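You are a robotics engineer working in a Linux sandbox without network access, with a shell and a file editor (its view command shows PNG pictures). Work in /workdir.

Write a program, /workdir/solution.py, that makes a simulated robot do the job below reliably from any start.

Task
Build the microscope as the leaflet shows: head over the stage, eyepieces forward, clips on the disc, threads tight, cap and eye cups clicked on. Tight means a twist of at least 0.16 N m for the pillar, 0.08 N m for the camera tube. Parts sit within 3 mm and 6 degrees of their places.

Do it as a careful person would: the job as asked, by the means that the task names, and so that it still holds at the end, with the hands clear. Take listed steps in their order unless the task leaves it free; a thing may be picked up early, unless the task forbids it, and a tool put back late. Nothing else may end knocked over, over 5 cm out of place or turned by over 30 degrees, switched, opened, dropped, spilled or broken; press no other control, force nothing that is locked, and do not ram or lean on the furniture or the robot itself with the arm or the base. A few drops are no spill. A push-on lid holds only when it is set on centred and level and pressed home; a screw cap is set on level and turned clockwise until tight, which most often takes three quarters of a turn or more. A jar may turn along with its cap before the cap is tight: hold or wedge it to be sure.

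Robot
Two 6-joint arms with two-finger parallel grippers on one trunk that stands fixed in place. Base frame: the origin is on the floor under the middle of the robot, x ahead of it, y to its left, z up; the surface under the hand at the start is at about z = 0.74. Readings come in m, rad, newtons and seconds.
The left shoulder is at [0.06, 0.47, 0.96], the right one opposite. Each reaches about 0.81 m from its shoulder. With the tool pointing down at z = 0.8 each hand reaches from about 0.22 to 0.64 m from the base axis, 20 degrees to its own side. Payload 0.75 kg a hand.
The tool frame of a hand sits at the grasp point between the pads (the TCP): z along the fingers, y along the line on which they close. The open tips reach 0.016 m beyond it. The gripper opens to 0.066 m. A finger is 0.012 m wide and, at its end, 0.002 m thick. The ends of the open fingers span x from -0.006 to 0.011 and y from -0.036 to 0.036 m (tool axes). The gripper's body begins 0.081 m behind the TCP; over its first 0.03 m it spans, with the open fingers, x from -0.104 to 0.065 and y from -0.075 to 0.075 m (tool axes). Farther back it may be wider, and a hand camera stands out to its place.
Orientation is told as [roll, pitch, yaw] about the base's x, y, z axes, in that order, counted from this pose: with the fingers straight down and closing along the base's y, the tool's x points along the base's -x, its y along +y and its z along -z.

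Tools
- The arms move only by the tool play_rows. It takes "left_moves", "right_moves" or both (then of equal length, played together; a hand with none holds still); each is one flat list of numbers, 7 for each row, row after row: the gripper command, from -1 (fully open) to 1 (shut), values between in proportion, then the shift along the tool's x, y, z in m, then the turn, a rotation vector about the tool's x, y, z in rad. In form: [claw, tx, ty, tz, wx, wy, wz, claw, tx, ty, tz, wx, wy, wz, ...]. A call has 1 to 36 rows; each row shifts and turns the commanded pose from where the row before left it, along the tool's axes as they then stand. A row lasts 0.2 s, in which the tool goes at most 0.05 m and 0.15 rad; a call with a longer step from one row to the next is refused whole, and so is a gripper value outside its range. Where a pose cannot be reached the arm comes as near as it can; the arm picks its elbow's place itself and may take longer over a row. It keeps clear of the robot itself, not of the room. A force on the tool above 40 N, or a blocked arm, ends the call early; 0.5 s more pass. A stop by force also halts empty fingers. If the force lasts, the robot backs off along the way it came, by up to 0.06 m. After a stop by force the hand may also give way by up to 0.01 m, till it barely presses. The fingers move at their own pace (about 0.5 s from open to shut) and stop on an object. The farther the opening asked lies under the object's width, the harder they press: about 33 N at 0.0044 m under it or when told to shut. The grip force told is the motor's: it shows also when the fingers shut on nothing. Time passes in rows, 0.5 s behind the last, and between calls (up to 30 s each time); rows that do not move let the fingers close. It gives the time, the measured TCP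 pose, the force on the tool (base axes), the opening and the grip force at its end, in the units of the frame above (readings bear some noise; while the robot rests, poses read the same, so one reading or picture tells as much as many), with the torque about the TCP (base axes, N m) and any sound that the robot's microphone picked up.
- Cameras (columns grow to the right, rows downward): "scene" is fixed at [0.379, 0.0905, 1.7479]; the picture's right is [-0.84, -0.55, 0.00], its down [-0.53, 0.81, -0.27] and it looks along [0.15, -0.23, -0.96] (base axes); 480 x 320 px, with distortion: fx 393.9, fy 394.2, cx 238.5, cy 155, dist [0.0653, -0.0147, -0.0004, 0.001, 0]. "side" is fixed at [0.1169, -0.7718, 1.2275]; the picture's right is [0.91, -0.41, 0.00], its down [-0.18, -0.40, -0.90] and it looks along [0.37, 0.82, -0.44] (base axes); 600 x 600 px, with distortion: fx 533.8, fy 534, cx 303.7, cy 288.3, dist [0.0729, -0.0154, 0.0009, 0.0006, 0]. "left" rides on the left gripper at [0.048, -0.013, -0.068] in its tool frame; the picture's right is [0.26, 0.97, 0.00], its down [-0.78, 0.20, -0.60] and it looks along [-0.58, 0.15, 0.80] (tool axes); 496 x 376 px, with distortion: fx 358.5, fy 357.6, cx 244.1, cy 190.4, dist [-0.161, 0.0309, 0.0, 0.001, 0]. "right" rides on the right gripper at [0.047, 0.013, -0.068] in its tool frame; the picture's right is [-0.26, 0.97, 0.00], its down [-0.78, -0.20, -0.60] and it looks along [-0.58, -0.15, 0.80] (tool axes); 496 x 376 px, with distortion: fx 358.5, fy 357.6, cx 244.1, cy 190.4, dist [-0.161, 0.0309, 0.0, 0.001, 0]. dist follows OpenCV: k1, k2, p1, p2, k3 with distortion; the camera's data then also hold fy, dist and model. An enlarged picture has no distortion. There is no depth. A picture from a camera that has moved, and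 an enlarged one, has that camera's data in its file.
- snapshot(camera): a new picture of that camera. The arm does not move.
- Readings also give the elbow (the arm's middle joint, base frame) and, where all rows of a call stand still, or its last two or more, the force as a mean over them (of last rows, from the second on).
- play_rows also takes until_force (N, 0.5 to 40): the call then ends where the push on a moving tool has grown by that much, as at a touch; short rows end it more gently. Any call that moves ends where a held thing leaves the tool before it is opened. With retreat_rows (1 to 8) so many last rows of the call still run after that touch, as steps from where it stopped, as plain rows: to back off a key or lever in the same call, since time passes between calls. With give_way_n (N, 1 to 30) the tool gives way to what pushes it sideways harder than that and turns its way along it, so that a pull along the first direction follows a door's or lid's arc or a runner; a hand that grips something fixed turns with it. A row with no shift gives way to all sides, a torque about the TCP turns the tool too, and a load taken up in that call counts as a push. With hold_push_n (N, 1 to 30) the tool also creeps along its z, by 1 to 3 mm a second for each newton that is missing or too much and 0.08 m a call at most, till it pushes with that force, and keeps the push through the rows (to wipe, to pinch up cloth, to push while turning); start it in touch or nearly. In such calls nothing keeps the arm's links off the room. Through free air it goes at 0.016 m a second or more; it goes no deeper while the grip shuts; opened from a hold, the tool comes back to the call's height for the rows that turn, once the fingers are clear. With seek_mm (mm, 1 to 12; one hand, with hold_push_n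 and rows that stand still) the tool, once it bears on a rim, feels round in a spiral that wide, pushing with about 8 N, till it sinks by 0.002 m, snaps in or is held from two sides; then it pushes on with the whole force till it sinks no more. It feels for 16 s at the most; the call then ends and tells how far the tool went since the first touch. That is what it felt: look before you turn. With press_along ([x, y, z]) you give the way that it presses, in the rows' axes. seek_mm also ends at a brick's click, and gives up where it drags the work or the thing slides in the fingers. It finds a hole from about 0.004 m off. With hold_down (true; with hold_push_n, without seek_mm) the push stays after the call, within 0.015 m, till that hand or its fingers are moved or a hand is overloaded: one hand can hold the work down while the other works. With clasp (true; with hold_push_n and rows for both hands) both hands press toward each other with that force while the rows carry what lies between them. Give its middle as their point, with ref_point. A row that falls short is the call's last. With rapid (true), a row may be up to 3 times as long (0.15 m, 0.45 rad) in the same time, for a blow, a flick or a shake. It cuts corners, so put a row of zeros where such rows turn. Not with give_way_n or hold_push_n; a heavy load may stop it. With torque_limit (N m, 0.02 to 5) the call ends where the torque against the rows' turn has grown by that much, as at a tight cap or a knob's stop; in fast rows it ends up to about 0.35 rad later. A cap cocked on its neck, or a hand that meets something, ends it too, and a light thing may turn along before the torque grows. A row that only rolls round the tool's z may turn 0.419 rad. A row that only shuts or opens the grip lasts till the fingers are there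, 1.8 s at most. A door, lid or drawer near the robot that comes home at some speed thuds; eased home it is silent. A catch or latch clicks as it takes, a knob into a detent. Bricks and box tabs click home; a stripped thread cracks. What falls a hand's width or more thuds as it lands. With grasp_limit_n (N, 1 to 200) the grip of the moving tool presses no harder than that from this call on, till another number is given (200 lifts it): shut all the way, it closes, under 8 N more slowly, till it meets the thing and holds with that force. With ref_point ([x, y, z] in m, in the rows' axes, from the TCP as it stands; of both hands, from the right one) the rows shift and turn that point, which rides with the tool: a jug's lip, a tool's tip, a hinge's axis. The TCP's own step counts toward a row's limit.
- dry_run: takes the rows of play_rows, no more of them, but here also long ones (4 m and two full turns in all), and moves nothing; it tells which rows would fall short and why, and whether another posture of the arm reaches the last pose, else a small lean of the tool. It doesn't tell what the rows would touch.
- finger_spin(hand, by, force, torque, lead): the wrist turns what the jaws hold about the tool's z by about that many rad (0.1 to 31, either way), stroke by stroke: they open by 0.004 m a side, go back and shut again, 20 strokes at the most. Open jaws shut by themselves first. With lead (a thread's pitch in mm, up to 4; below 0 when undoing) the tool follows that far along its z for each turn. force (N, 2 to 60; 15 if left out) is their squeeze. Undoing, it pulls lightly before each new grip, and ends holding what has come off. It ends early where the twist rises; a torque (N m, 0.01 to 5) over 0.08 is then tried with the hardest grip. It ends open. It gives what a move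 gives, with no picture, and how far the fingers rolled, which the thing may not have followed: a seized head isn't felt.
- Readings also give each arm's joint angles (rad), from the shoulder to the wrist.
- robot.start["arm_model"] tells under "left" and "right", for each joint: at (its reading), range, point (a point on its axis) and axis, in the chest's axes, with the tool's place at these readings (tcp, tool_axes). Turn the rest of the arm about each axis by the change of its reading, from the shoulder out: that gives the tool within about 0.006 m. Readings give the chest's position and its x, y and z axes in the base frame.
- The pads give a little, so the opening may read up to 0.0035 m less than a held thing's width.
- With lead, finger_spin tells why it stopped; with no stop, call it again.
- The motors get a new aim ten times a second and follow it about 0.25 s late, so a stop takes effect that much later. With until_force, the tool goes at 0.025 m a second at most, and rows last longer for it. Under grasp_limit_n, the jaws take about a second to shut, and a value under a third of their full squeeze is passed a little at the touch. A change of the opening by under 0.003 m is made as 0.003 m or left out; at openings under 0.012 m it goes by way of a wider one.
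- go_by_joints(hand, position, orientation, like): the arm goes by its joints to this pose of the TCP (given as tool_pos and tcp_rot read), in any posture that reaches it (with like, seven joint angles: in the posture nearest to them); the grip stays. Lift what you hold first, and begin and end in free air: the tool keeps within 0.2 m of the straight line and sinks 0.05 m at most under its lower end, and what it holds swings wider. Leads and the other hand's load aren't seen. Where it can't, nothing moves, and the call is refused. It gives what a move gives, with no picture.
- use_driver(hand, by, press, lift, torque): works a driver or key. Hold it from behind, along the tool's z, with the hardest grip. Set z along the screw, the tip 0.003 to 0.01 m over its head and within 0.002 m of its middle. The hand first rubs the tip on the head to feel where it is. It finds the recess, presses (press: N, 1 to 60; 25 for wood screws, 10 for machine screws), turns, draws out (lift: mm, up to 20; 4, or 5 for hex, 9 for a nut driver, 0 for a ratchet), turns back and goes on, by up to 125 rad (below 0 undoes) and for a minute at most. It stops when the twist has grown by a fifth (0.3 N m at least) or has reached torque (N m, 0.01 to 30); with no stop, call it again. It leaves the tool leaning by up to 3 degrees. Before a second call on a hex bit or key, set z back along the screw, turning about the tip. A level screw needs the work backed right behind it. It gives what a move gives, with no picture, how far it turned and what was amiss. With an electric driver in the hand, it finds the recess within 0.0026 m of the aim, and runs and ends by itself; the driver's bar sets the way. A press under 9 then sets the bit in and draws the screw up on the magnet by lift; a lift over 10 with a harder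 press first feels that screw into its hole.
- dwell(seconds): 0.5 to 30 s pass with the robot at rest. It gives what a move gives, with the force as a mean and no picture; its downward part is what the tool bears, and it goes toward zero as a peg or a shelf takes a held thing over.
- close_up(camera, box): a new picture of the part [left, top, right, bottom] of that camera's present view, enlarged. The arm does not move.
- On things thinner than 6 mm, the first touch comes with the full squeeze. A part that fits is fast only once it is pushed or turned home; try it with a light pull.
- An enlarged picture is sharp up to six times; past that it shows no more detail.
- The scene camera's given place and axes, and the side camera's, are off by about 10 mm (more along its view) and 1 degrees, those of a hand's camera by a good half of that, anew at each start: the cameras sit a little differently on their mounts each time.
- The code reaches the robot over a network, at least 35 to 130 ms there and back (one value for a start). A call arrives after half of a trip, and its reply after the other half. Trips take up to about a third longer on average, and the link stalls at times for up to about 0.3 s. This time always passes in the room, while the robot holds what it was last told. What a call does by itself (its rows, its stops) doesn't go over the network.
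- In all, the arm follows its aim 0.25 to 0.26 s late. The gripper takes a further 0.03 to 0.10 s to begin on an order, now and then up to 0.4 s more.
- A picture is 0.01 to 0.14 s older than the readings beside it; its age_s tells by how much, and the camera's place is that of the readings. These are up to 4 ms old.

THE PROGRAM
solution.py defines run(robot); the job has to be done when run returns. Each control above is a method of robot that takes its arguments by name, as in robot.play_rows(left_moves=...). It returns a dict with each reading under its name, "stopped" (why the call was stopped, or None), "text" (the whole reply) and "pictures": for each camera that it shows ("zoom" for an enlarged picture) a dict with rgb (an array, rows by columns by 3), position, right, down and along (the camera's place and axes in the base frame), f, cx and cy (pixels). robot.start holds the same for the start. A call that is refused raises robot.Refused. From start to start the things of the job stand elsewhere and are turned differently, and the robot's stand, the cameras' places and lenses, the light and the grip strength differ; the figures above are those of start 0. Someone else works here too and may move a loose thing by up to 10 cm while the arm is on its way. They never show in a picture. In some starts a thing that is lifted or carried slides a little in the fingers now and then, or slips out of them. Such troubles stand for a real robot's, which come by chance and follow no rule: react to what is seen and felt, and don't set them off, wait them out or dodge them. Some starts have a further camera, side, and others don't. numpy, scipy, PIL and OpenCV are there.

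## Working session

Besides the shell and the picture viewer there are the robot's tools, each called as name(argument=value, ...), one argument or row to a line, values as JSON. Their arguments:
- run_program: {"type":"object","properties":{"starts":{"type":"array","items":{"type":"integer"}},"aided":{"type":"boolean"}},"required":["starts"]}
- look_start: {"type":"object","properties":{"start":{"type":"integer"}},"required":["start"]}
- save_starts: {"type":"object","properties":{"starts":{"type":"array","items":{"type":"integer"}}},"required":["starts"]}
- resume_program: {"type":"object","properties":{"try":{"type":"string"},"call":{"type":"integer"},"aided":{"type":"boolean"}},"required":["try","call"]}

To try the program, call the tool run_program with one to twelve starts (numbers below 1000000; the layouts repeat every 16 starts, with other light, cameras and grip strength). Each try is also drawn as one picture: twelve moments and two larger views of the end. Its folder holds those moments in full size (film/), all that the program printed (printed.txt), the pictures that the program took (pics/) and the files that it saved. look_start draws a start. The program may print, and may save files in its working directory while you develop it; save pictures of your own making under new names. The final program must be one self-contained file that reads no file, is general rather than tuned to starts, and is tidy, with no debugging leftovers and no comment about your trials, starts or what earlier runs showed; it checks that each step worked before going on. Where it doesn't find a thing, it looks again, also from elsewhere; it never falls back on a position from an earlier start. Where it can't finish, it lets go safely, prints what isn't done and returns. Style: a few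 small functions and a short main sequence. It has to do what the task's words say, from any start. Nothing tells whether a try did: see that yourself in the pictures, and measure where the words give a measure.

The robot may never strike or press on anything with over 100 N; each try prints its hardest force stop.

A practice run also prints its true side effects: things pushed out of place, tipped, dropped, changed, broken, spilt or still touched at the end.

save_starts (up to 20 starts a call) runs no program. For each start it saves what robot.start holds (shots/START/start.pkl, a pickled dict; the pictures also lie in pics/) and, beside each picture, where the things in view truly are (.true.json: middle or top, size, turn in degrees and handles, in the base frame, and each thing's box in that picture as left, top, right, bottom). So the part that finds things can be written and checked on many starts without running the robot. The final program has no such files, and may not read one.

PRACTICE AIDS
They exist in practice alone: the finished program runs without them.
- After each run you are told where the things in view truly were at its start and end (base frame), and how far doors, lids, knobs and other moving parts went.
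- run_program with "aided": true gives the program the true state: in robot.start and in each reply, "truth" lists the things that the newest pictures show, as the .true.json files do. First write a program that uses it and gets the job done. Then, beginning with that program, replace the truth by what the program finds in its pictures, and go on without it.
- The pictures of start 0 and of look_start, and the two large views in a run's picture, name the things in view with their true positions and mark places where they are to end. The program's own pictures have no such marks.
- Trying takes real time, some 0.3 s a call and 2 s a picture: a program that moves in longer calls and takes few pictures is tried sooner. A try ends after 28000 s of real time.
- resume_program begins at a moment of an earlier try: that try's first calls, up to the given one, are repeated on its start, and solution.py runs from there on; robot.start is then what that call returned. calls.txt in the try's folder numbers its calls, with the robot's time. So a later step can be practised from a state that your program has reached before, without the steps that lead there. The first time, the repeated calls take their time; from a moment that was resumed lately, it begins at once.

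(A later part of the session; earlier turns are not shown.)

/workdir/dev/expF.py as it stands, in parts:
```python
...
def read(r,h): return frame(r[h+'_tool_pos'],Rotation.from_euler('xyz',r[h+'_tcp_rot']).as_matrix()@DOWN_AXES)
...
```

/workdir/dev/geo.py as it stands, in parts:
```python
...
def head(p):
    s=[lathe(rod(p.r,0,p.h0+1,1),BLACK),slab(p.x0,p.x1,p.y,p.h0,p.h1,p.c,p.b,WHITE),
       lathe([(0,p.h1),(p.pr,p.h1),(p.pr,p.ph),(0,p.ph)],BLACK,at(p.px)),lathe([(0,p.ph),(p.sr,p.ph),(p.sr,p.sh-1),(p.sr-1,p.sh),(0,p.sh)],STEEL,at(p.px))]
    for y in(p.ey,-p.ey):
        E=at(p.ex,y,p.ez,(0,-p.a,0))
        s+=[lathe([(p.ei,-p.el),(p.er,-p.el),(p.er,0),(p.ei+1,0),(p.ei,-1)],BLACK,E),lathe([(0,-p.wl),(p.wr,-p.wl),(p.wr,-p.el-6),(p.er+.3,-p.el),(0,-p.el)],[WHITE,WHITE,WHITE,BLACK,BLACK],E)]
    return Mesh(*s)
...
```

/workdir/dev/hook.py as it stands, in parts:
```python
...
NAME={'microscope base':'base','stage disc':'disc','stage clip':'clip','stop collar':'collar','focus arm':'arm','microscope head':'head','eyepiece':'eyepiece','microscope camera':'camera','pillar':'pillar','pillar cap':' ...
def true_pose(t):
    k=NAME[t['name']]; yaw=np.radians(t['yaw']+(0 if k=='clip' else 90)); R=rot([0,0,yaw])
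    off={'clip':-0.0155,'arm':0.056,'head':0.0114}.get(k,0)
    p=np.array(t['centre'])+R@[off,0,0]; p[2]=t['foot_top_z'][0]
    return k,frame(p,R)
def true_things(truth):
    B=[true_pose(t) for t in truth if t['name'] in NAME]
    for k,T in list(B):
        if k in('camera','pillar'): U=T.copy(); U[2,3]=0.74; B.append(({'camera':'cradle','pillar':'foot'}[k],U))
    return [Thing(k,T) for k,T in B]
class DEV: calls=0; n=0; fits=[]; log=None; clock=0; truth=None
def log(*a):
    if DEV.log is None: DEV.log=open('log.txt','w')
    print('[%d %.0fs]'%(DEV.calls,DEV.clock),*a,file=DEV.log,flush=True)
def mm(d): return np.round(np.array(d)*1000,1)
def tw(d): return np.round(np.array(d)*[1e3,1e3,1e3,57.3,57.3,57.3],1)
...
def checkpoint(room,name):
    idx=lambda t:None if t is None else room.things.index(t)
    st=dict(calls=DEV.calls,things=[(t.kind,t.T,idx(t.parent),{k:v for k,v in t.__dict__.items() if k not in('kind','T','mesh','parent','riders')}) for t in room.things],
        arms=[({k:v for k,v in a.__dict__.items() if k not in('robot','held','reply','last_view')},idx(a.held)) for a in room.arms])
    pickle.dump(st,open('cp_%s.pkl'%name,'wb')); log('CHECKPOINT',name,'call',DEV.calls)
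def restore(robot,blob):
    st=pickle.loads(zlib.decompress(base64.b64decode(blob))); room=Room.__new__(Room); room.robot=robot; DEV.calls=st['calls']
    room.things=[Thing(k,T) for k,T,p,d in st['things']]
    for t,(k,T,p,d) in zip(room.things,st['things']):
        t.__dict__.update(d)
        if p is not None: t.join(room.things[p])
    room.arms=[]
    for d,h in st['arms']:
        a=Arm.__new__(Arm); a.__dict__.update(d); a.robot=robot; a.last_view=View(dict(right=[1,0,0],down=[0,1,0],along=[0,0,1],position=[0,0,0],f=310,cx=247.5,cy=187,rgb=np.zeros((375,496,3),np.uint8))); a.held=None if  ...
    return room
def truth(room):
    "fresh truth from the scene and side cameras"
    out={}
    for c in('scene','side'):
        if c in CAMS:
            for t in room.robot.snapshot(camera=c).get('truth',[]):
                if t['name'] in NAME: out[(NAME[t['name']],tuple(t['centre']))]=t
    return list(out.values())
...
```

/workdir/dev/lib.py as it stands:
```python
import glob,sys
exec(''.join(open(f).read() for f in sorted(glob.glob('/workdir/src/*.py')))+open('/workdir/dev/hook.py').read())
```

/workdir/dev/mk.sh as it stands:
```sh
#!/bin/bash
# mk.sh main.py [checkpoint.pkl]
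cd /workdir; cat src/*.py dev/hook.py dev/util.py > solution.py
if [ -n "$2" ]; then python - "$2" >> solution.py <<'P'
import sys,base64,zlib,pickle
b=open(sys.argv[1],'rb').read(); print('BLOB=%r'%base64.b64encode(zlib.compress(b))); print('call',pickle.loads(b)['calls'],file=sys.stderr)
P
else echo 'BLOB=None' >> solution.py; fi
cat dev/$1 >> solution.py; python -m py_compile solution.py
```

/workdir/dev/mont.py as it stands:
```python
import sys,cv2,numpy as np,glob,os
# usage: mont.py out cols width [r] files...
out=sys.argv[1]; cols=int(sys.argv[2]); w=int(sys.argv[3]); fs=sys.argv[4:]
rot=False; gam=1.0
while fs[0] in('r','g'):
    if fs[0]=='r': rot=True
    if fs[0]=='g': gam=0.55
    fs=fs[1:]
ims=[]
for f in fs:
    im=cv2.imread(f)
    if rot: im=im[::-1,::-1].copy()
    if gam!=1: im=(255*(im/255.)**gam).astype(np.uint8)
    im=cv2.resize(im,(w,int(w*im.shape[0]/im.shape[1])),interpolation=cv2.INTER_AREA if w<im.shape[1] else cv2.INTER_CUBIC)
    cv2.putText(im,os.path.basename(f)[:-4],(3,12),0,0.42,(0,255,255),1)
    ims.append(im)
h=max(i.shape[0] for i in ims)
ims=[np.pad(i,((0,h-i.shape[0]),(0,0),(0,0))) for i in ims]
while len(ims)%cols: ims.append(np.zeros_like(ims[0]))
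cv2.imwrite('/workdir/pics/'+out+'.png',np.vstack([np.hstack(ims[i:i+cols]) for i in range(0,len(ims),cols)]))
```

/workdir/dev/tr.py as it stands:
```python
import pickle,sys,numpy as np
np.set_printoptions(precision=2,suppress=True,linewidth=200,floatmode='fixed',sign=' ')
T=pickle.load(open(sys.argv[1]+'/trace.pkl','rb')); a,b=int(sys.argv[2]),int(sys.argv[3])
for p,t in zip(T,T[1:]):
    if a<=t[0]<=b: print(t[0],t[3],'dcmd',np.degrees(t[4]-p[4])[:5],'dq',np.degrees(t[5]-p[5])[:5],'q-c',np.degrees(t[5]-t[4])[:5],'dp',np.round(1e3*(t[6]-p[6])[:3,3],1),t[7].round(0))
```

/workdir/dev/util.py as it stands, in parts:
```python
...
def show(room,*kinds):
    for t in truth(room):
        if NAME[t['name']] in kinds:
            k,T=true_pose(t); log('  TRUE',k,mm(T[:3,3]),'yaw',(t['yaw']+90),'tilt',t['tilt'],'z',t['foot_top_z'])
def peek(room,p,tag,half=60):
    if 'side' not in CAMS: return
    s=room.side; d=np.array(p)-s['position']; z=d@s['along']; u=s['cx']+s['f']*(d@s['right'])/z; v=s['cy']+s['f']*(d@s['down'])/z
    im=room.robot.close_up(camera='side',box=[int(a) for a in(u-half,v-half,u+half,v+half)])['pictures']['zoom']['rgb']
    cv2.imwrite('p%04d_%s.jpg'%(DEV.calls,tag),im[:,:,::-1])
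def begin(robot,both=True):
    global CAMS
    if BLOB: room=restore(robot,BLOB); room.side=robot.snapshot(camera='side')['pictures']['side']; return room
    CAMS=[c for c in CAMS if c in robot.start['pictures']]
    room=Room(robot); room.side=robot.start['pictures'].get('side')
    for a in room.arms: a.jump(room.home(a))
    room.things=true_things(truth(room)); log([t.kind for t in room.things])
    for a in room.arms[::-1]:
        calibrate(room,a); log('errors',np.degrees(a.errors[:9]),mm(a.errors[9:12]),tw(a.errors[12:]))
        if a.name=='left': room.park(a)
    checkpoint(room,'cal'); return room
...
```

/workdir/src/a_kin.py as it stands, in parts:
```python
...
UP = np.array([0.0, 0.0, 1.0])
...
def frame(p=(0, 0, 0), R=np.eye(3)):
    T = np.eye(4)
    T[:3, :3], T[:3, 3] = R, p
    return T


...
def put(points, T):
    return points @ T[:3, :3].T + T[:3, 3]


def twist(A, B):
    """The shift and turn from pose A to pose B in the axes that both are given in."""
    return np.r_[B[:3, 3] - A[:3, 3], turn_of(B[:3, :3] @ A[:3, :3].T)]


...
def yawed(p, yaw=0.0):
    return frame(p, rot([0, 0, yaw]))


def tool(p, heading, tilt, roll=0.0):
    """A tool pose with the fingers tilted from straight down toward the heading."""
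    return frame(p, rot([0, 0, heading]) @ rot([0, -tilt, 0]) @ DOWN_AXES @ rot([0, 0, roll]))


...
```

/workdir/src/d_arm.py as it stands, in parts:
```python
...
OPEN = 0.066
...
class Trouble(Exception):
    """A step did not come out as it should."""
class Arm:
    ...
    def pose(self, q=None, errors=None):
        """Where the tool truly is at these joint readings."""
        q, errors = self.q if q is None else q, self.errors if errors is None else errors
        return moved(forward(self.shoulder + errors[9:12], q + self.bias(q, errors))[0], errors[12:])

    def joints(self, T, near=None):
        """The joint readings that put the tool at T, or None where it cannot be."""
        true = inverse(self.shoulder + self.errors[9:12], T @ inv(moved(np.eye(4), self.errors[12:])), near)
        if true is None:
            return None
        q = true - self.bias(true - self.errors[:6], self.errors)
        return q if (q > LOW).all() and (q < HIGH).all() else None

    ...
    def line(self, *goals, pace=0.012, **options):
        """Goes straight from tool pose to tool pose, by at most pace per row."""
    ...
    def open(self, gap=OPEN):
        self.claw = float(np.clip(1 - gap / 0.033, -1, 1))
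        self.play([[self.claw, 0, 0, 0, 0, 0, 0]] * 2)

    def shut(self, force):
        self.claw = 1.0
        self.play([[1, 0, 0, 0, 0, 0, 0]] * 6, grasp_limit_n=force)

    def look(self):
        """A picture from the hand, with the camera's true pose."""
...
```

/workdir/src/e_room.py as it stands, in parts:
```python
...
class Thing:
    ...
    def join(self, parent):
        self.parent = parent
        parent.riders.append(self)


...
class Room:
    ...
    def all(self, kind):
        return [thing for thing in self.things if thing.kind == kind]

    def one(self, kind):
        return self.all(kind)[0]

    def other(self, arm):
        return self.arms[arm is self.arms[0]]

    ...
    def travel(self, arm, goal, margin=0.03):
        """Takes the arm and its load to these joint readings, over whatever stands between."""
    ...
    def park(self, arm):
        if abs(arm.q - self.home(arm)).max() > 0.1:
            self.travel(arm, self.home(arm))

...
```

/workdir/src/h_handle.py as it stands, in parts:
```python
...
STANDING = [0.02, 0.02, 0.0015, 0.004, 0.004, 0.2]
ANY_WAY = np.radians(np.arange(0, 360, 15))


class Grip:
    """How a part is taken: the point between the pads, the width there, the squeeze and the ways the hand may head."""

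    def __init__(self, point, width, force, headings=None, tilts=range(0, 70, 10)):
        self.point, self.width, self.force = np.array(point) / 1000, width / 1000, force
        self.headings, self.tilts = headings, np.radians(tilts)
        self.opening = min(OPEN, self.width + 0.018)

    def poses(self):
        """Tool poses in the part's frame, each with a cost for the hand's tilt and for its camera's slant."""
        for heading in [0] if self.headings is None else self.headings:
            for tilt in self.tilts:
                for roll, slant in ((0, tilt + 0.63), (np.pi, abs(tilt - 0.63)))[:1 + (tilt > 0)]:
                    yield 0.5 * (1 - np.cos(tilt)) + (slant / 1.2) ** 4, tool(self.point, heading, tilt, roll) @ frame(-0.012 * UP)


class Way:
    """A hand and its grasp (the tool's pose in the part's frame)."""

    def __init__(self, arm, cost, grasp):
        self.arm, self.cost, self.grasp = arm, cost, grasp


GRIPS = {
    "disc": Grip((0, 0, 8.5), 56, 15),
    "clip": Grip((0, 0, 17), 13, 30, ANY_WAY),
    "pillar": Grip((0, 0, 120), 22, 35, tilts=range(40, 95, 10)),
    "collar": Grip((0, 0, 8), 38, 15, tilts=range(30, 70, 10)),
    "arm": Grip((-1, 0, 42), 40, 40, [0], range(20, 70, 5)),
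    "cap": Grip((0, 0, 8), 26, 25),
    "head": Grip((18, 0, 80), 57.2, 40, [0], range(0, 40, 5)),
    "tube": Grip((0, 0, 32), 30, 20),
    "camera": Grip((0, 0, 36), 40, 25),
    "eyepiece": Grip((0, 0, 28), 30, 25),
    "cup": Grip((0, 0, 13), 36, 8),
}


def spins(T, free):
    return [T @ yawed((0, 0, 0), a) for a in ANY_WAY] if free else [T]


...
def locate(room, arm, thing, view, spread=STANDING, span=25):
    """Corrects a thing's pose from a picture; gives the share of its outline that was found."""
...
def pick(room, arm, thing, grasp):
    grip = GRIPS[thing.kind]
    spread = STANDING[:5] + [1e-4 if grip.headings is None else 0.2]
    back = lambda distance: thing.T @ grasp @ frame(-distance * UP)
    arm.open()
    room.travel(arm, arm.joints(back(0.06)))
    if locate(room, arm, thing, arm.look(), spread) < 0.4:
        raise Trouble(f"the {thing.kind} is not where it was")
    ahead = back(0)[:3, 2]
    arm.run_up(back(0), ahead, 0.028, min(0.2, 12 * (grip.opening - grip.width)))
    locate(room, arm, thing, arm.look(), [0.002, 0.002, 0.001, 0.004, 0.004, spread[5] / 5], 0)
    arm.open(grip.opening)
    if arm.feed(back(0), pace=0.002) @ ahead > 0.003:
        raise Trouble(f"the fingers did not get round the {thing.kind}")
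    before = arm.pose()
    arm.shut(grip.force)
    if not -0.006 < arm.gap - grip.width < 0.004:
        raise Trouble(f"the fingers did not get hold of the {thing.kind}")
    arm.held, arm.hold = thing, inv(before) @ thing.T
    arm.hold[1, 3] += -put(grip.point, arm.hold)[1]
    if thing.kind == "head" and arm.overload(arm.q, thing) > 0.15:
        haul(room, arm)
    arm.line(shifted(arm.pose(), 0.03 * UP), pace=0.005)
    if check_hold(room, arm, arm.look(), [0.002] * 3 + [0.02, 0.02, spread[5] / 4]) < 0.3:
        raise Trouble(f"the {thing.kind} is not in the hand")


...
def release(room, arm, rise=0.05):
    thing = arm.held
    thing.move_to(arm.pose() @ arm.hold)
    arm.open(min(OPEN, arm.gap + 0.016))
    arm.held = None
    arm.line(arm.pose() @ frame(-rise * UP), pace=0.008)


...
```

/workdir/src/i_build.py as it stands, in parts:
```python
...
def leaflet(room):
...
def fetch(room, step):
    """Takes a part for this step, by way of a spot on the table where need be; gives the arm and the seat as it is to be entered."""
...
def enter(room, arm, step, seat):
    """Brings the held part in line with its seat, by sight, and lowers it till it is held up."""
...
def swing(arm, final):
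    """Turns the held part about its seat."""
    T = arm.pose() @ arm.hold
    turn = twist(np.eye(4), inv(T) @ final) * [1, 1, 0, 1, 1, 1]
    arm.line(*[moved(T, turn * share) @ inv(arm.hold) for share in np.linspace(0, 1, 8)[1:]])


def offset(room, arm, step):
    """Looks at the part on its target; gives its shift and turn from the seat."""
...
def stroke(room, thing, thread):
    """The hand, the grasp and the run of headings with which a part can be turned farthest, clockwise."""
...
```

resume_program(
  try="030_start4",
  call=378,
  aided=true,
)

```text
start 4: the program crashed; ended at 538 s after 24 calls; force stops 0; side effects: none; picture: runs/033_start4/film.png
truly, at the start (base frame, m): microscope base middle [0.507, -0.052, 0.759], turned -94.0 degrees; stage disc middle [0.266, 0.066, 0.744], turned -88.0 degrees; stage clip middle [0.339, 0.054, 0.759], turned 174.0 degrees; stage clip middle [0.335, 0.008, 0.759], turned 174.0 degrees; stop collar middle [0.266, -0.06, 0.747], turned -91.0 degrees; focus arm middle [0.532, -0.208, 0.766], turned -76.0 degrees; microscope head middle [0.523, 0.112, 0.8], turned -93.0 degrees; eyepiece middle [0.345, -0.051, 0.765], turned -96.0 degrees; eyepiece middle [0.339, -0.111, 0.765], turned -96.0 degrees; microscope camera middle [0.656, -0.223, 0.767], turned -93.0 degrees; pillar middle [0.661, 0.095, 0.837], turned -53.0 degrees; pillar cap middle [0.359, -0.184, 0.748], turned -83.0 degrees; eye cup middle [0.239, -0.165, 0.748], turned -67.0 degrees; eye cup middle [0.253, -0.246, 0.748], turned -98.0 degrees; camera tube middle [0.367, -0.259, 0.762], turned -97.0 degrees; eyepiece rest middle [0.347, -0.031, 0.748], turned -96.0 degrees
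truly, at the end (base frame, m): microscope base middle [0.508, -0.052, 0.759], turned -94.0 degrees; stage disc middle [0.266, 0.066, 0.744], turned -88.0 degrees; stage clip middle [0.339, 0.054, 0.759], turned 174.0 degrees; stage clip middle [0.334, 0.008, 0.759], turned 174.0 degrees; focus arm middle [0.524, -0.053, 0.891], turned -94.0 degrees; microscope head middle [0.438, 0.121, 0.8], turned -80.0 degrees; eyepiece middle [0.345, -0.051, 0.765], turned -96.0 degrees; eyepiece middle [0.339, -0.111, 0.765], turned -96.0 degrees; microscope camera middle [0.656, -0.223, 0.767], turned -93.0 degrees; pillar middle [0.58, -0.057, 0.856], turned -27.0 degrees; pillar cap middle [0.39, -0.12, 0.752], turned 18.0 degrees; eye cup middle [0.239, -0.165, 0.748], turned -67.0 degrees; eye cup middle [0.253, -0.246, 0.748], turned -98.0 degrees; camera tube middle [0.367, -0.259, 0.762], turned -97.0 degrees; logic board middle [0.53, 0.22, 0.753], turned -90.0 degrees; eyepiece rest middle [0.346, -0.031, 0.748], turned -96.0 degrees
Traceback (most recent call last):
  File "solution.py", line 1282, in run
    try: main(robot)
         ~~~~^^^^^^^
  File "solution.py", line 1371, in main
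    if step.kind in('head','tube'): place(room,step)
                                    ~~~~~^^^^^^^^^^^
  File "solution.py", line 1357, in place
    try: arm,seat=fetch(room,step); break
                  ~~~~~^^^^^^^^^^^
  File "solution.py", line 1132, in fetch
    set_down(room, way.arm, station.rate(way)[1])
    ~~~~~~~~^^^^^^^^^^^^^^^^^^^^^^^^^^^^^^^^^^^^^
  File "solution.py", line 1070, in set_down
    come_down(room, arm, T @ inv(arm.hold), -UP, 0.018)
    ~~~~~~~~~^^^^^^^^^^^^^^^^^^^^^^^^^^^^^^^^^^^^^^^^^^
  File "solution.py", line 1055, in come_down
    room.travel(arm, arm.joints(shifted(goal, -(distance + 0.01) * arm.slant(goal, direction)), arm.q), 0.015)
    ~~~~~~~~~~~^^^^^^^^^^^^^^^^^^^^^^^^^^^^^^^^^^^^^^^^^^^^^^^^^^^^^^^^^^^^^^^^^^^^^^^^^^^^^^^^^^^^^^^^^^^^^^^
  File "solution.py", line 718, in travel
    return arm.sweep(*stops)
           ~~~~~~~~~^^^^^^^^
  File "solution.py", line 492, in sweep
    raise Trouble(f"the {self.name} arm was stopped on its way")
<run_path>.Trouble: the left arm was stopped on its way
```

```bash
cd /workdir; cat runs/033_start4/log.txt
```

```text
[382 504s] plan head SPOT L20^ h0 [-41  60  50  16  55 133] [-61  40  86  23  61  57] cost 0.5 cpu 2.6
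[386 519s]  locate head v0 q0.69 [-1.9 -0.6  1.5 -0.  -0.   0.6] at [534.  110.7 741.5]
[387 521s]  run_up off [-2.2  0.7 -3.3] F [-3.8  3.4 -0.1]
[388 521s]  locate head v1 q0.69 [ 0.1  0.1  0.4  0.  -0.   0.1] at [534.2 110.8 741.9]
[397 528s]  feed 8 miss [-0.   0.9 -0.3] [-0.2 -0.4  0.2] F [-3.7  3.2  1.4]
[401 535s]  hold head v2 q0.64 [ 0.2  0.3 -0.1  0.1 -0.1 -0.3] gap 57.7
[402 538s] STOPPED play_rows stopped in row 8 (left hand): the held thing left the tool; the commanded pose is now the measured one
[402 538s] TROUBLE the left arm was stopped on its way
```

```bash
cd /workdir; python dev/tr.py runs/033_start4 397 412; ls runs/033_start4/film runs/033_start4/pics; tail -5 runs/033_start4/calls.txt | cut -c1-300; python dev/mont.py a 3 500 runs/033_start4/v002.jpg $(ls runs/033_start4/film/* | tail -2)
```

```text
397 1 dcmd [ 0.06  0.22 -0.03  0.01 -0.19] dq [ 0.00  0.15 -0.01  0.01 -0.31] q-c [-0.21  0.48  0.75 -0.11  0.28] dp [ 0.50 -0.60 -1.30] [-4.00  3.00  1.00]
398 6 dcmd [ 0.00  0.00  0.00  0.00  0.00] dq [ 0.11  0.08 -0.17 -0.16  0.07] q-c [-0.10  0.55  0.58 -0.27  0.35] dp [ 0.70  0.30  0.10] [-5.00  5.00  0.00]
399 10 dcmd [  0.44 -11.72  16.11   1.08  -6.93] dq [ 0.47 -8.30 15.48  0.86 -6.71] q-c [-0.07  3.97 -0.05 -0.49  0.57] dp [-28.60  28.90   1.30] [ 5.00 -4.00 -8.00]
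400 7 dcmd [ 0.01 -2.32 -2.65 -1.24  4.56] dq [ 0.01 -2.37 -1.41 -0.86  3.82] q-c [-0.07  3.93  1.19 -0.12 -0.17] dp [-0.70  0.40 27.50] [ 1.00 -0.00 -8.00]
402 15 dcmd [-10.09  -2.45  10.75   2.35   5.79] dq [-10.01  -6.36   9.52   2.52   5.97] q-c [ 0.01  0.01 -0.04  0.05  0.01] dp [-95.40 -19.80   5.60] [ 0.00  1.00 -0.00]
runs/033_start4/film:
00_498s.png
01_498s.png
02_498s.png
03_525s.png
04_525s.png
05_525s.png
06_525s.png
07_525s.png
08_525s.png
09_538s.png
10_538s.png
11_538s.png

runs/033_start4/pics:
424_zoom.json
424_zoom.png
425_side.json
425_side.png
432_zoom.json
432_zoom.png
434_zoom.json
434_zoom.png
448_zoom.json
448_zoom.png
398 530.3 s play_rows
399 533.1 s play_rows
400 535.0 s play_rows
401 535.1 s close_up
402 538.2 s play_rows
```

View /workdir/pics/a.png

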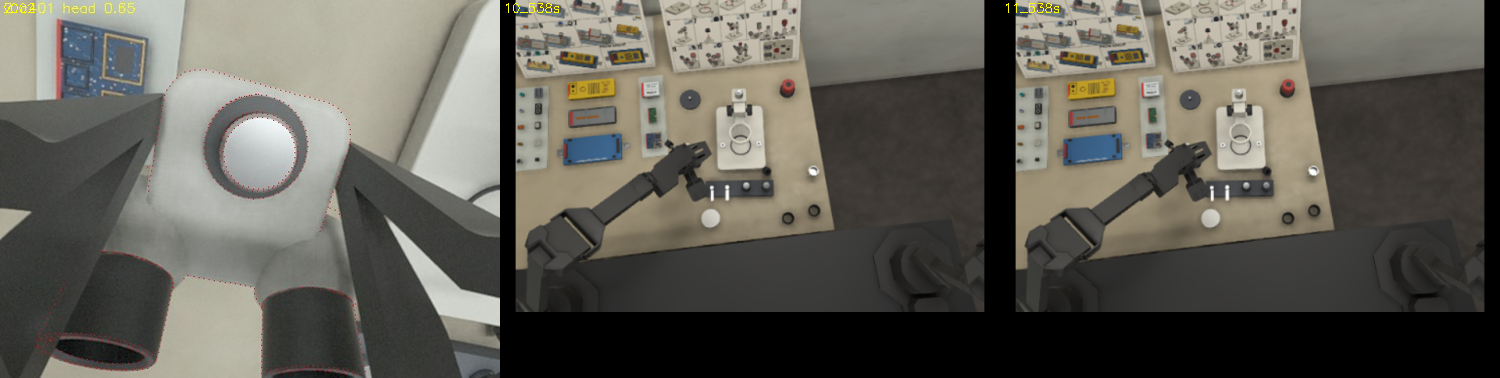

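```bash
cd /workdir; python - <<'E'
p='src/h_handle.py'; s=open(p).read()
a=s.index('class Grip:'); b=s.index('class Way:')
s=s[:a]+'''class Grip:
    """How a part is taken: the points between the pads (best first), the width there, the squeeze and the ways the hand may head."""

    def __init__(self, points, width, force, headings=None, tilts=range(0, 70, 10)):
        self.points, self.width, self.force = np.array(points) / 1000, width / 1000, force
        self.headings, self.tilts = headings, np.radians(tilts)
        self.opening = min(OPEN, self.width + 0.018)

    def poses(self):
        """Tool poses in the part's frame, each with a cost for its point, the hand's tilt and its camera's slant."""
        for (rank, point), heading, tilt in itertools.product(enumerate(self.points), self.headings or [0], self.tilts):
            for roll, slant in ((0, tilt + 0.63), (np.pi, abs(tilt - 0.63)))[:1 + (tilt > 0)]:
                yield 0.3 * rank + 0.5 * (1 - np.cos(tilt)) + (slant / 1.2) ** 4, tool(point, heading, tilt, roll) @ frame(-PADS)


'''+s[b:]
s=s.replace('ANY_WAY = np.radians(np.arange(0, 360, 15))','ANY_WAY = list(np.radians(np.arange(0, 360, 15)))\nPADS = 0.012 * UP')
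a=s.index('GRIPS = {'); b=s.index('def spins(')
s=s[:a]+'''GRIPS = {
    "disc": Grip([(0, 0, 8.5)], 56, 15),
    "clip": Grip([(0, 0, 17)], 13, 30, ANY_WAY),
    "pillar": Grip([(0, 0, 120), (0, 0, 150), (0, 0, 95)], 22, 35, tilts=range(40, 95, 10)),
    "collar": Grip([(0, 0, 8)], 38, 15, tilts=range(30, 70, 10)),
    "arm": Grip([(-1, 0, 42)], 40, 40, [0], range(20, 70, 5)),
    "cap": Grip([(0, 0, 8)], 26, 25),
    "head": Grip([(12, 0, 70), (16, 0, 72), (19, 0, 75), (19, 0, 80)], 57.2, 40, [0], range(0, 40, 5)),
    "tube": Grip([(0, 0, 32)], 30, 20),
    "camera": Grip([(0, 0, 36)], 40, 25),
    "eyepiece": Grip([(0, 0, 28)], 30, 25),
    "cup": Grip([(0, 0, 13)], 36, 15),
}


'''+s[b:]
s=s.replace("arm.hold[1, 3] += -put(grip.point, arm.hold)[1]","arm.hold[1, 3] -= put(PADS, arm.hold @ grasp)[1]")
open(p,'w').write(s)
E
cat >> src/i_build.py <<'E'


def screw(room, step):
    """Turns a part down its thread, stroke by stroke, till the fingers slip on it."""
    thing, thread = step.thing, step.thread
    arm, grasp, run = stroke(room, thing, thread)
    hand, middle, gap = lambda a: yawed(thing.T[:3, 3], a) @ grasp, len(run) // 2, thread.width + 0.016
    room.park(room.other(arm))
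    room.travel(arm, arm.joints(hand(run[middle]) @ frame(-0.05 * UP)))
    arm.open(gap)
    locate(room, arm, step.target, arm.look(), step.spread, 15)
    arm.line(hand(run[middle]))
    arm.line(*map(hand, run[middle::-1]), pace=0.03)
    for count in range(int(30 / (run[0] - run[-1]))):
        arm.shut(thread.force)
        arm.line(*map(hand, run[1:]), pace=0.03)
        log('stroke',count,tw(twist(arm.pose(),hand(run[-1]))),arm.force,arm.torque,mm(arm.gap)); show(room,step.kind,step.target.kind,*['arm']*(step.kind=='tube'))
        tight = arm.torque[2] > 0.22
        arm.open(gap)
        arm.line(*map(hand, run[:middle - 1:-1]), pace=0.03)
        log('back',arm.torque)
        if tight:
            break
        locate(room, arm, step.target, arm.look(), np.minimum(step.spread, 0.003) * [1, 1, 0.3, 1, 1, 15], 0)
        arm.line(*map(hand, run[middle::-1]), pace=0.03)
    arm.line(arm.pose() @ frame(-0.05 * UP))
    thing.T = step.place()
    if not tight:
        raise Trouble(f"the {step.kind} did not get tight")
    return arm
E
cat > dev/m9.py <<'E'
def refind(room,thing):
    c=[true_pose(t)[1] for t in truth(room) if NAME[t['name']]==thing.kind]
    if c: thing.T=min(c,key=lambda T:np.linalg.norm((T-thing.T)[:3,3]))
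def place(room,step):
    log('==== STEP',step.name)
    step.thing=next(t for t in room.all(step.kind) if t.parent is None)
    for k in range(3):
        try: arm,seat=fetch(room,step); enter(room,arm,step,seat); break
        except Trouble as e:
            log('TROUBLE',e)
            for x in room.arms:
                if x.held:
                    if 'left the tool' not in (x.reply['stopped'] or ''): raise
                    x.held=None; x.open()
            for x in room.arms: room.park(x)
            refind(room,step.thing)
    show(room,step.kind,step.target.kind)
    if step.swings: swing(arm,step.place())
    release(room,arm); step.thing.join(step.target); log('OFFSET',tw(offset(room,arm,step))); show(room,step.kind,step.target.kind,'arm'); peek(room,step.thing.T[:3,3],step.kind,40); checkpoint(room,step.name.replace(' ','_'))
    if step.thread:
        try: arm=screw(room,step)
        except Trouble as e: log('TROUBLE',e)
        show(room,step.kind,step.target.kind,'arm'); checkpoint(room,step.kind+'_screwed')
def main(robot):
    room=begin(robot)
    for step in leaflet(room):
        if sum(t.kind==step.kind for t in step.target.riders)<1+step.name.startswith('right') or step.kind=='cup' and not step.target.riders: place(room,step)
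E
python - <<'E'
p='/workdir/dev/hook.py'; s=open(p).read()
s=s.replace("room.things=true_things(truth(room)); log([t.kind for t in room.things])","room.things=true_things(truth(room)+[t for t in robot.start['truth'] if t['name']=='eyepiece rest'][:1]); log([t.kind for t in room.things]); room.right_edge=min(t.T[1,3] for t in room.things); room.left_edge=max(.18,room.one('head').T[1,3]+.055)")
s=s.replace("st=dict(calls=DEV.calls,","st=dict(calls=DEV.calls,edges=(room.right_edge,room.left_edge),").replace("room.robot=robot; DEV.calls=st['calls']","room.robot=robot; DEV.calls=st['calls']; room.right_edge,room.left_edge=st['edges']")
s=s.replace("out[(NAME[t['name']],tuple(t['centre']))]=t","out.setdefault(next((k for k in out if k[0]==NAME[t['name']] and np.linalg.norm(np.subtract(k[1],t['centre']))<.004),(NAME[t['name']],tuple(t['centre']))),t)")
open(p,'w').write(s)
E
bash dev/mk.sh m9.py
```

```text
(no output)
```

run_program(
  starts=[0,5,13],
  aided=true,
)

```text
start 0: the program crashed; ended at 205 s after 108 calls; force stops 0; side effects: none; picture: runs/034_start0/film.png
truly, at the start (base frame, m): microscope base middle [0.542, -0.057, 0.759], turned -98.0 degrees; stage disc middle [0.267, 0.121, 0.744], turned -103.0 degrees; stage clip middle [0.347, -0.005, 0.759], turned 173.0 degrees; stage clip middle [0.342, -0.051, 0.759], turned 173.0 degrees; stop collar middle [0.233, -0.045, 0.747], turned -81.0 degrees; focus arm middle [0.561, -0.221, 0.766], turned -92.0 degrees; microscope head middle [0.575, 0.101, 0.8], turned -93.0 degrees; eyepiece middle [0.351, -0.11, 0.765], turned -97.0 degrees; eyepiece middle [0.343, -0.17, 0.765], turned -97.0 degrees; microscope camera middle [0.72, -0.243, 0.767], turned -67.0 degrees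; pillar middle [0.717, 0.069, 0.837], turned -96.0 degrees; pillar cap middle [0.266, 0.01, 0.748], turned -94.0 degrees; eye cup middle [0.237, -0.198, 0.748], turned -116.0 degrees; eye cup middle [0.309, -0.253, 0.748], turned -84.0 degrees; camera tube middle [0.416, -0.245, 0.762], turned -88.0 degrees; eyepiece rest middle [0.353, -0.091, 0.748], turned -97.0 degrees
truly, at the end (base frame, m): microscope base middle [0.542, -0.057, 0.759], turned -98.0 degrees; stage disc middle [0.277, 0.123, 0.744], turned -92.0 degrees; stage clip middle [0.347, -0.005, 0.759], turned 173.0 degrees; stage clip middle [0.342, -0.051, 0.759], turned 173.0 degrees; stop collar middle [0.233, -0.045, 0.747], turned -81.0 degrees; focus arm middle [0.561, -0.221, 0.766], turned -92.0 degrees; microscope head middle [0.575, 0.101, 0.8], turned -93.0 degrees; eyepiece middle [0.351, -0.11, 0.765], turned -97.0 degrees; eyepiece middle [0.343, -0.17, 0.765], turned -97.0 degrees; microscope camera middle [0.72, -0.243, 0.767], turned -67.0 degrees; pillar middle [0.717, 0.069, 0.837], turned -96.0 degrees; pillar cap middle [0.266, 0.01, 0.748], turned -94.0 degrees; eye cup middle [0.237, -0.198, 0.748], turned -116.0 degrees; eye cup middle [0.309, -0.253, 0.748], turned -84.0 degrees; camera tube middle [0.416, -0.245, 0.762], turned -88.0 degrees; pot lid middle [0.475, 0.75, 0.744], turned -90.0 degrees
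Traceback (most recent call last):
  File "solution.py", line 1312, in run
    try: main(robot)
         ~~~~^^^^^^^
  File "solution.py", line 1407, in main
    if sum(t.kind==step.kind for t in step.target.riders)<1+step.name.startswith('right') or step.kind=='cup' and not step.target.riders: place(room,step)
                                                                                                                                          ~~~~~^^^^^^^^^^^
  File "solution.py", line 1399, in place
    release(room,arm); step.thing.join(step.target); log('OFFSET',tw(offset(room,arm,step))); show(room,step.kind,step.target.kind,'arm'); peek(room,step.thing.T[:3,3],step.kind,40); checkpoint(room,step.name.replace(' ','_'))
                 ^^^
UnboundLocalError: cannot access local variable 'arm' where it is not associated with a value

start 5: the program crashed; ended at 410 s after 258 calls; force stops 0; side effects: scope pillar is still touched; picture: runs/034_start5/film.png
truly, at the start (base frame, m): microscope base middle [0.553, -0.079, 0.759], turned -89.0 degrees; stage disc middle [0.267, 0.085, 0.744], turned -102.0 degrees; stage clip middle [0.327, 0.028, 0.759], turned -175.0 degrees; stage clip middle [0.332, -0.017, 0.759], turned -175.0 degrees; stop collar middle [0.236, -0.045, 0.747], turned -109.0 degrees; focus arm middle [0.562, -0.223, 0.766], turned -100.0 degrees; microscope head middle [0.459, 0.081, 0.8], turned -72.0 degrees; eyepiece middle [0.353, -0.074, 0.765], turned -85.0 degrees; eyepiece middle [0.358, -0.134, 0.765], turned -85.0 degrees; microscope camera middle [0.686, -0.232, 0.767], turned -87.0 degrees; pillar middle [0.659, 0.053, 0.837], turned -90.0 degrees; pillar cap middle [0.261, -0.137, 0.748], turned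 -79.0 degrees; eye cup middle [0.228, -0.203, 0.748], turned -93.0 degrees; eye cup middle [0.293, -0.22, 0.748], turned -70.0 degrees; camera tube middle [0.402, -0.25, 0.762], turned -75.0 degrees; eyepiece rest middle [0.351, -0.054, 0.748], turned -85.0 degrees
truly, at the end (base frame, m): microscope base middle [0.553, -0.079, 0.759], turned -89.0 degrees; stage disc middle [0.525, -0.079, 0.766], turned -149.0 degrees; stage clip middle [0.524, -0.039, 0.774], turned -91.0 degrees; stage clip middle [0.526, -0.119, 0.774], turned 90.0 degrees; stop collar middle [0.236, -0.045, 0.747], turned -109.0 degrees; focus arm middle [0.562, -0.223, 0.766], turned -100.0 degrees; microscope head middle [0.459, 0.081, 0.8], turned -72.0 degrees; eyepiece middle [0.352, -0.072, 0.765], turned -85.0 degrees; eyepiece middle [0.358, -0.131, 0.765], turned -85.0 degrees; microscope camera middle [0.686, -0.232, 0.767], turned -87.0 degrees; pillar middle [0.289, -0.097, 0.841], turned -131.0 degrees; pillar cap middle [0.261, -0.137, 0.748], turned -79.0 degrees; eye cup middle [0.228, -0.203, 0.748], turned -93.0 degrees; eye cup middle [0.293, -0.22, 0.748], turned -70.0 degrees; camera tube middle [0.402, -0.25, 0.762], turned -75.0 degrees; eyepiece rest middle [0.351, -0.052, 0.748], turned -85.0 degrees
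Traceback (most recent call last):
  File "solution.py", line 1312, in run
    try: main(robot)
         ~~~~^^^^^^^
  File "solution.py", line 1407, in main
    if sum(t.kind==step.kind for t in step.target.riders)<1+step.name.startswith('right') or step.kind=='cup' and not step.target.riders: place(room,step)
                                                                                                                                          ~~~~~^^^^^^^^^^^
  File "solution.py", line 1388, in place
    try: arm,seat=fetch(room,step); enter(room,arm,step,seat); break
                  ~~~~~^^^^^^^^^^^
  File "solution.py", line 1129, in fetch
    pick(room, way.arm, thing, way.grasp)
    ~~~~^^^^^^^^^^^^^^^^^^^^^^^^^^^^^^^^^
  File "solution.py", line 1029, in pick
    raise Trouble(f"the {thing.kind} is not in the hand")
<run_path>.Trouble: the pillar is not in the hand

start 13: the program crashed; ended at 371 s after 289 calls; force stops 0; side effects: none; picture: runs/034_start13/film.png
truly, at the start (base frame, m): microscope base middle [0.514, -0.059, 0.759], turned -91.0 degrees; stage disc middle [0.239, 0.054, 0.744], turned -94.0 degrees; stage clip middle [0.333, 0.083, 0.759], turned 175.0 degrees; stage clip middle [0.329, 0.037, 0.759], turned 175.0 degrees; stop collar middle [0.261, -0.069, 0.747], turned -98.0 degrees; focus arm middle [0.522, -0.216, 0.766], turned -75.0 degrees; microscope head middle [0.501, 0.11, 0.8], turned -92.0 degrees; eyepiece middle [0.339, -0.022, 0.765], turned -95.0 degrees; eyepiece middle [0.334, -0.082, 0.765], turned -95.0 degrees; microscope camera middle [0.664, -0.142, 0.767], turned -91.0 degrees; pillar middle [0.631, 0.097, 0.837], turned -104.0 degrees; pillar cap middle [0.248, -0.126, 0.748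], turned -68.0 degrees; eye cup middle [0.255, -0.213, 0.748], turned -103.0 degrees; eye cup middle [0.378, -0.261, 0.748], turned -85.0 degrees; camera tube middle [0.351, -0.167, 0.762], turned -75.0 degrees; eyepiece rest middle [0.341, -0.002, 0.748], turned -95.0 degrees
truly, at the end (base frame, m): microscope base middle [0.514, -0.059, 0.759], turned -91.0 degrees; stage disc middle [0.486, -0.058, 0.766], turned -169.0 degrees; stage clip middle [0.487, -0.018, 0.774], turned -91.0 degrees; stage clip middle [0.486, -0.098, 0.774], turned 88.0 degrees; stop collar middle [0.261, -0.069, 0.747], turned -98.0 degrees; focus arm middle [0.522, -0.216, 0.766], turned -75.0 degrees; microscope head middle [0.501, 0.11, 0.8], turned -92.0 degrees; eyepiece middle [0.34, -0.022, 0.765], turned -95.0 degrees; eyepiece middle [0.334, -0.081, 0.765], turned -95.0 degrees; microscope camera middle [0.664, -0.142, 0.767], turned -91.0 degrees; pillar middle [0.586, -0.06, 0.861], turned -105.0 degrees; pillar cap middle [0.248, -0.126, 0.748], turned -68.0 degrees; eye cup middle [0.255, -0.213, 0.748], turned -103.0 degrees; eye cup middle [0.378, -0.261, 0.748], turned -85.0 degrees; camera tube middle [0.351, -0.167, 0.762], turned -75.0 degrees; pillar rest middle [0.631, 0.097, 0.75], turned -104.0 degrees
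Traceback (most recent call last):
  File "solution.py", line 1312, in run
    try: main(robot)
         ~~~~^^^^^^^
  File "solution.py", line 1407, in main
    if sum(t.kind==step.kind for t in step.target.riders)<1+step.name.startswith('right') or step.kind=='cup' and not step.target.riders: place(room,step)
                                                                                                                                          ~~~~~^^^^^^^^^^^
  File "solution.py", line 1399, in place
    release(room,arm); step.thing.join(step.target); log('OFFSET',tw(offset(room,arm,step))); show(room,step.kind,step.target.kind,'arm'); peek(room,step.thing.T[:3,3],step.kind,40); checkpoint(room,step.name.replace(' ','_'))
                                                                     ~~~~~~^^^^^^^^^^^^^^^
  File "solution.py", line 1180, in offset
    raise Trouble(f"the {step.kind} is not on its seat")
<run_path>.Trouble: the pillar is not on its seat
```

```bash
cd /workdir; for r in runs/034*; do echo $r; grep -E "STEP|TROUBLE|STOPPED|OFFSET|plan|TEXT" $r/log.txt | cut -c1-170; done
```

```text
runs/034_start0
[43 115s] ==== STEP stage disc
[43 115s] plan disc direct R30^ h0 [ 64  73  42  29  52 106] [ 37  64  56  28  41 115] cost 1.1 cpu 1.5
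[60 133s] TROUBLE the fingers did not get round the disc
[64 142s] plan disc direct R30^ h0 [ 64  71  46  28  45 113] [ 37  64  56  28  41 115] cost 1.1 cpu 1.4
[82 165s] TROUBLE the fingers did not get round the disc
[86 174s] plan disc direct R30^ h0 [ 65  69  51  25  39 124] [ 37  64  56  28  41 115] cost 1.1 cpu 1.5
[102 195s] TROUBLE the fingers did not get round the disc
runs/034_start13
[43 114s] ==== STEP stage disc
[43 114s] plan disc direct R20^ h0 [63 68 48 24 66 74] [ 38  61  57  22  49 118] cost 1.0 cpu 2.6
[88 170s] OFFSET [ 0.3  0.7  0.5 -0.1  0.1  0. ]
[91 170s] ==== STEP left stage clip
[91 170s] plan clip direct R30 h180 [ 71  77  28 -29  69  86] [ 40  65  48  32  46 -65] cost 1.0 cpu 2.5
[150 237s] OFFSET [-0.1  0.4  0.4  0.  -0.1  0.6]
[153 237s] ==== STEP right stage clip
[153 237s] plan clip direct R10 h-90 [ 59  63  51   7  54 -28] [42 57 61 -6 53 48] cost 0.8 cpu 2.4
[237 316s] OFFSET [-1.  -0.2 -0.7 -0.  -0.  -1.3]
[240 316s] ==== STEP pillar
[240 316s] plan pillar direct L70^ h0 [-21  63  53 -81  49 -70] [-37  71  34 -72  38 -89] cost 3.2 cpu 1.8
runs/034_start5
[43 124s] ==== STEP stage disc
[43 124s] plan disc direct R30^ h0 [60 66 56 36 51 95] [ 33  61  60  32  41 115] cost 1.1 cpu 1.7
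[101 190s] OFFSET [ 0.6 -0.4  0.3  0.3 -0.1  0. ]
[104 190s] ==== STEP left stage clip
[104 190s] plan clip direct R30 h165 [ 71  66  50 -34  63  96] [ 38  67  46  26  46 -53] cost 1.1 cpu 1.6
[151 245s] OFFSET [-0.3 -0.6  0.3  0.5 -0.1 -1.6]
[154 245s] ==== STEP right stage clip
[154 245s] plan clip direct R20^ h-90 [ 52  52  75  22  40 121] [  41   57   63  -18   46 -130] cost 1.1 cpu 1.9
[204 308s] OFFSET [-0.9 -0.2 -2.1  0.1 -0.  -0.3]
[207 308s] ==== STEP pillar
[207 308s] plan pillar SPOT L60^ h0 [ -28   67   44  -63   28 -100] [-58  49  83 -93  32 -60] cost 1.0 cpu 27.2
[240 383s] plan pillar direct R50^ h0 [ 37  33 105  69  53  54] [ 27  59  50  47  37 115] cost 1.0 cpu 2.2
[258 410s] TROUBLE the pillar is not in the hand
```

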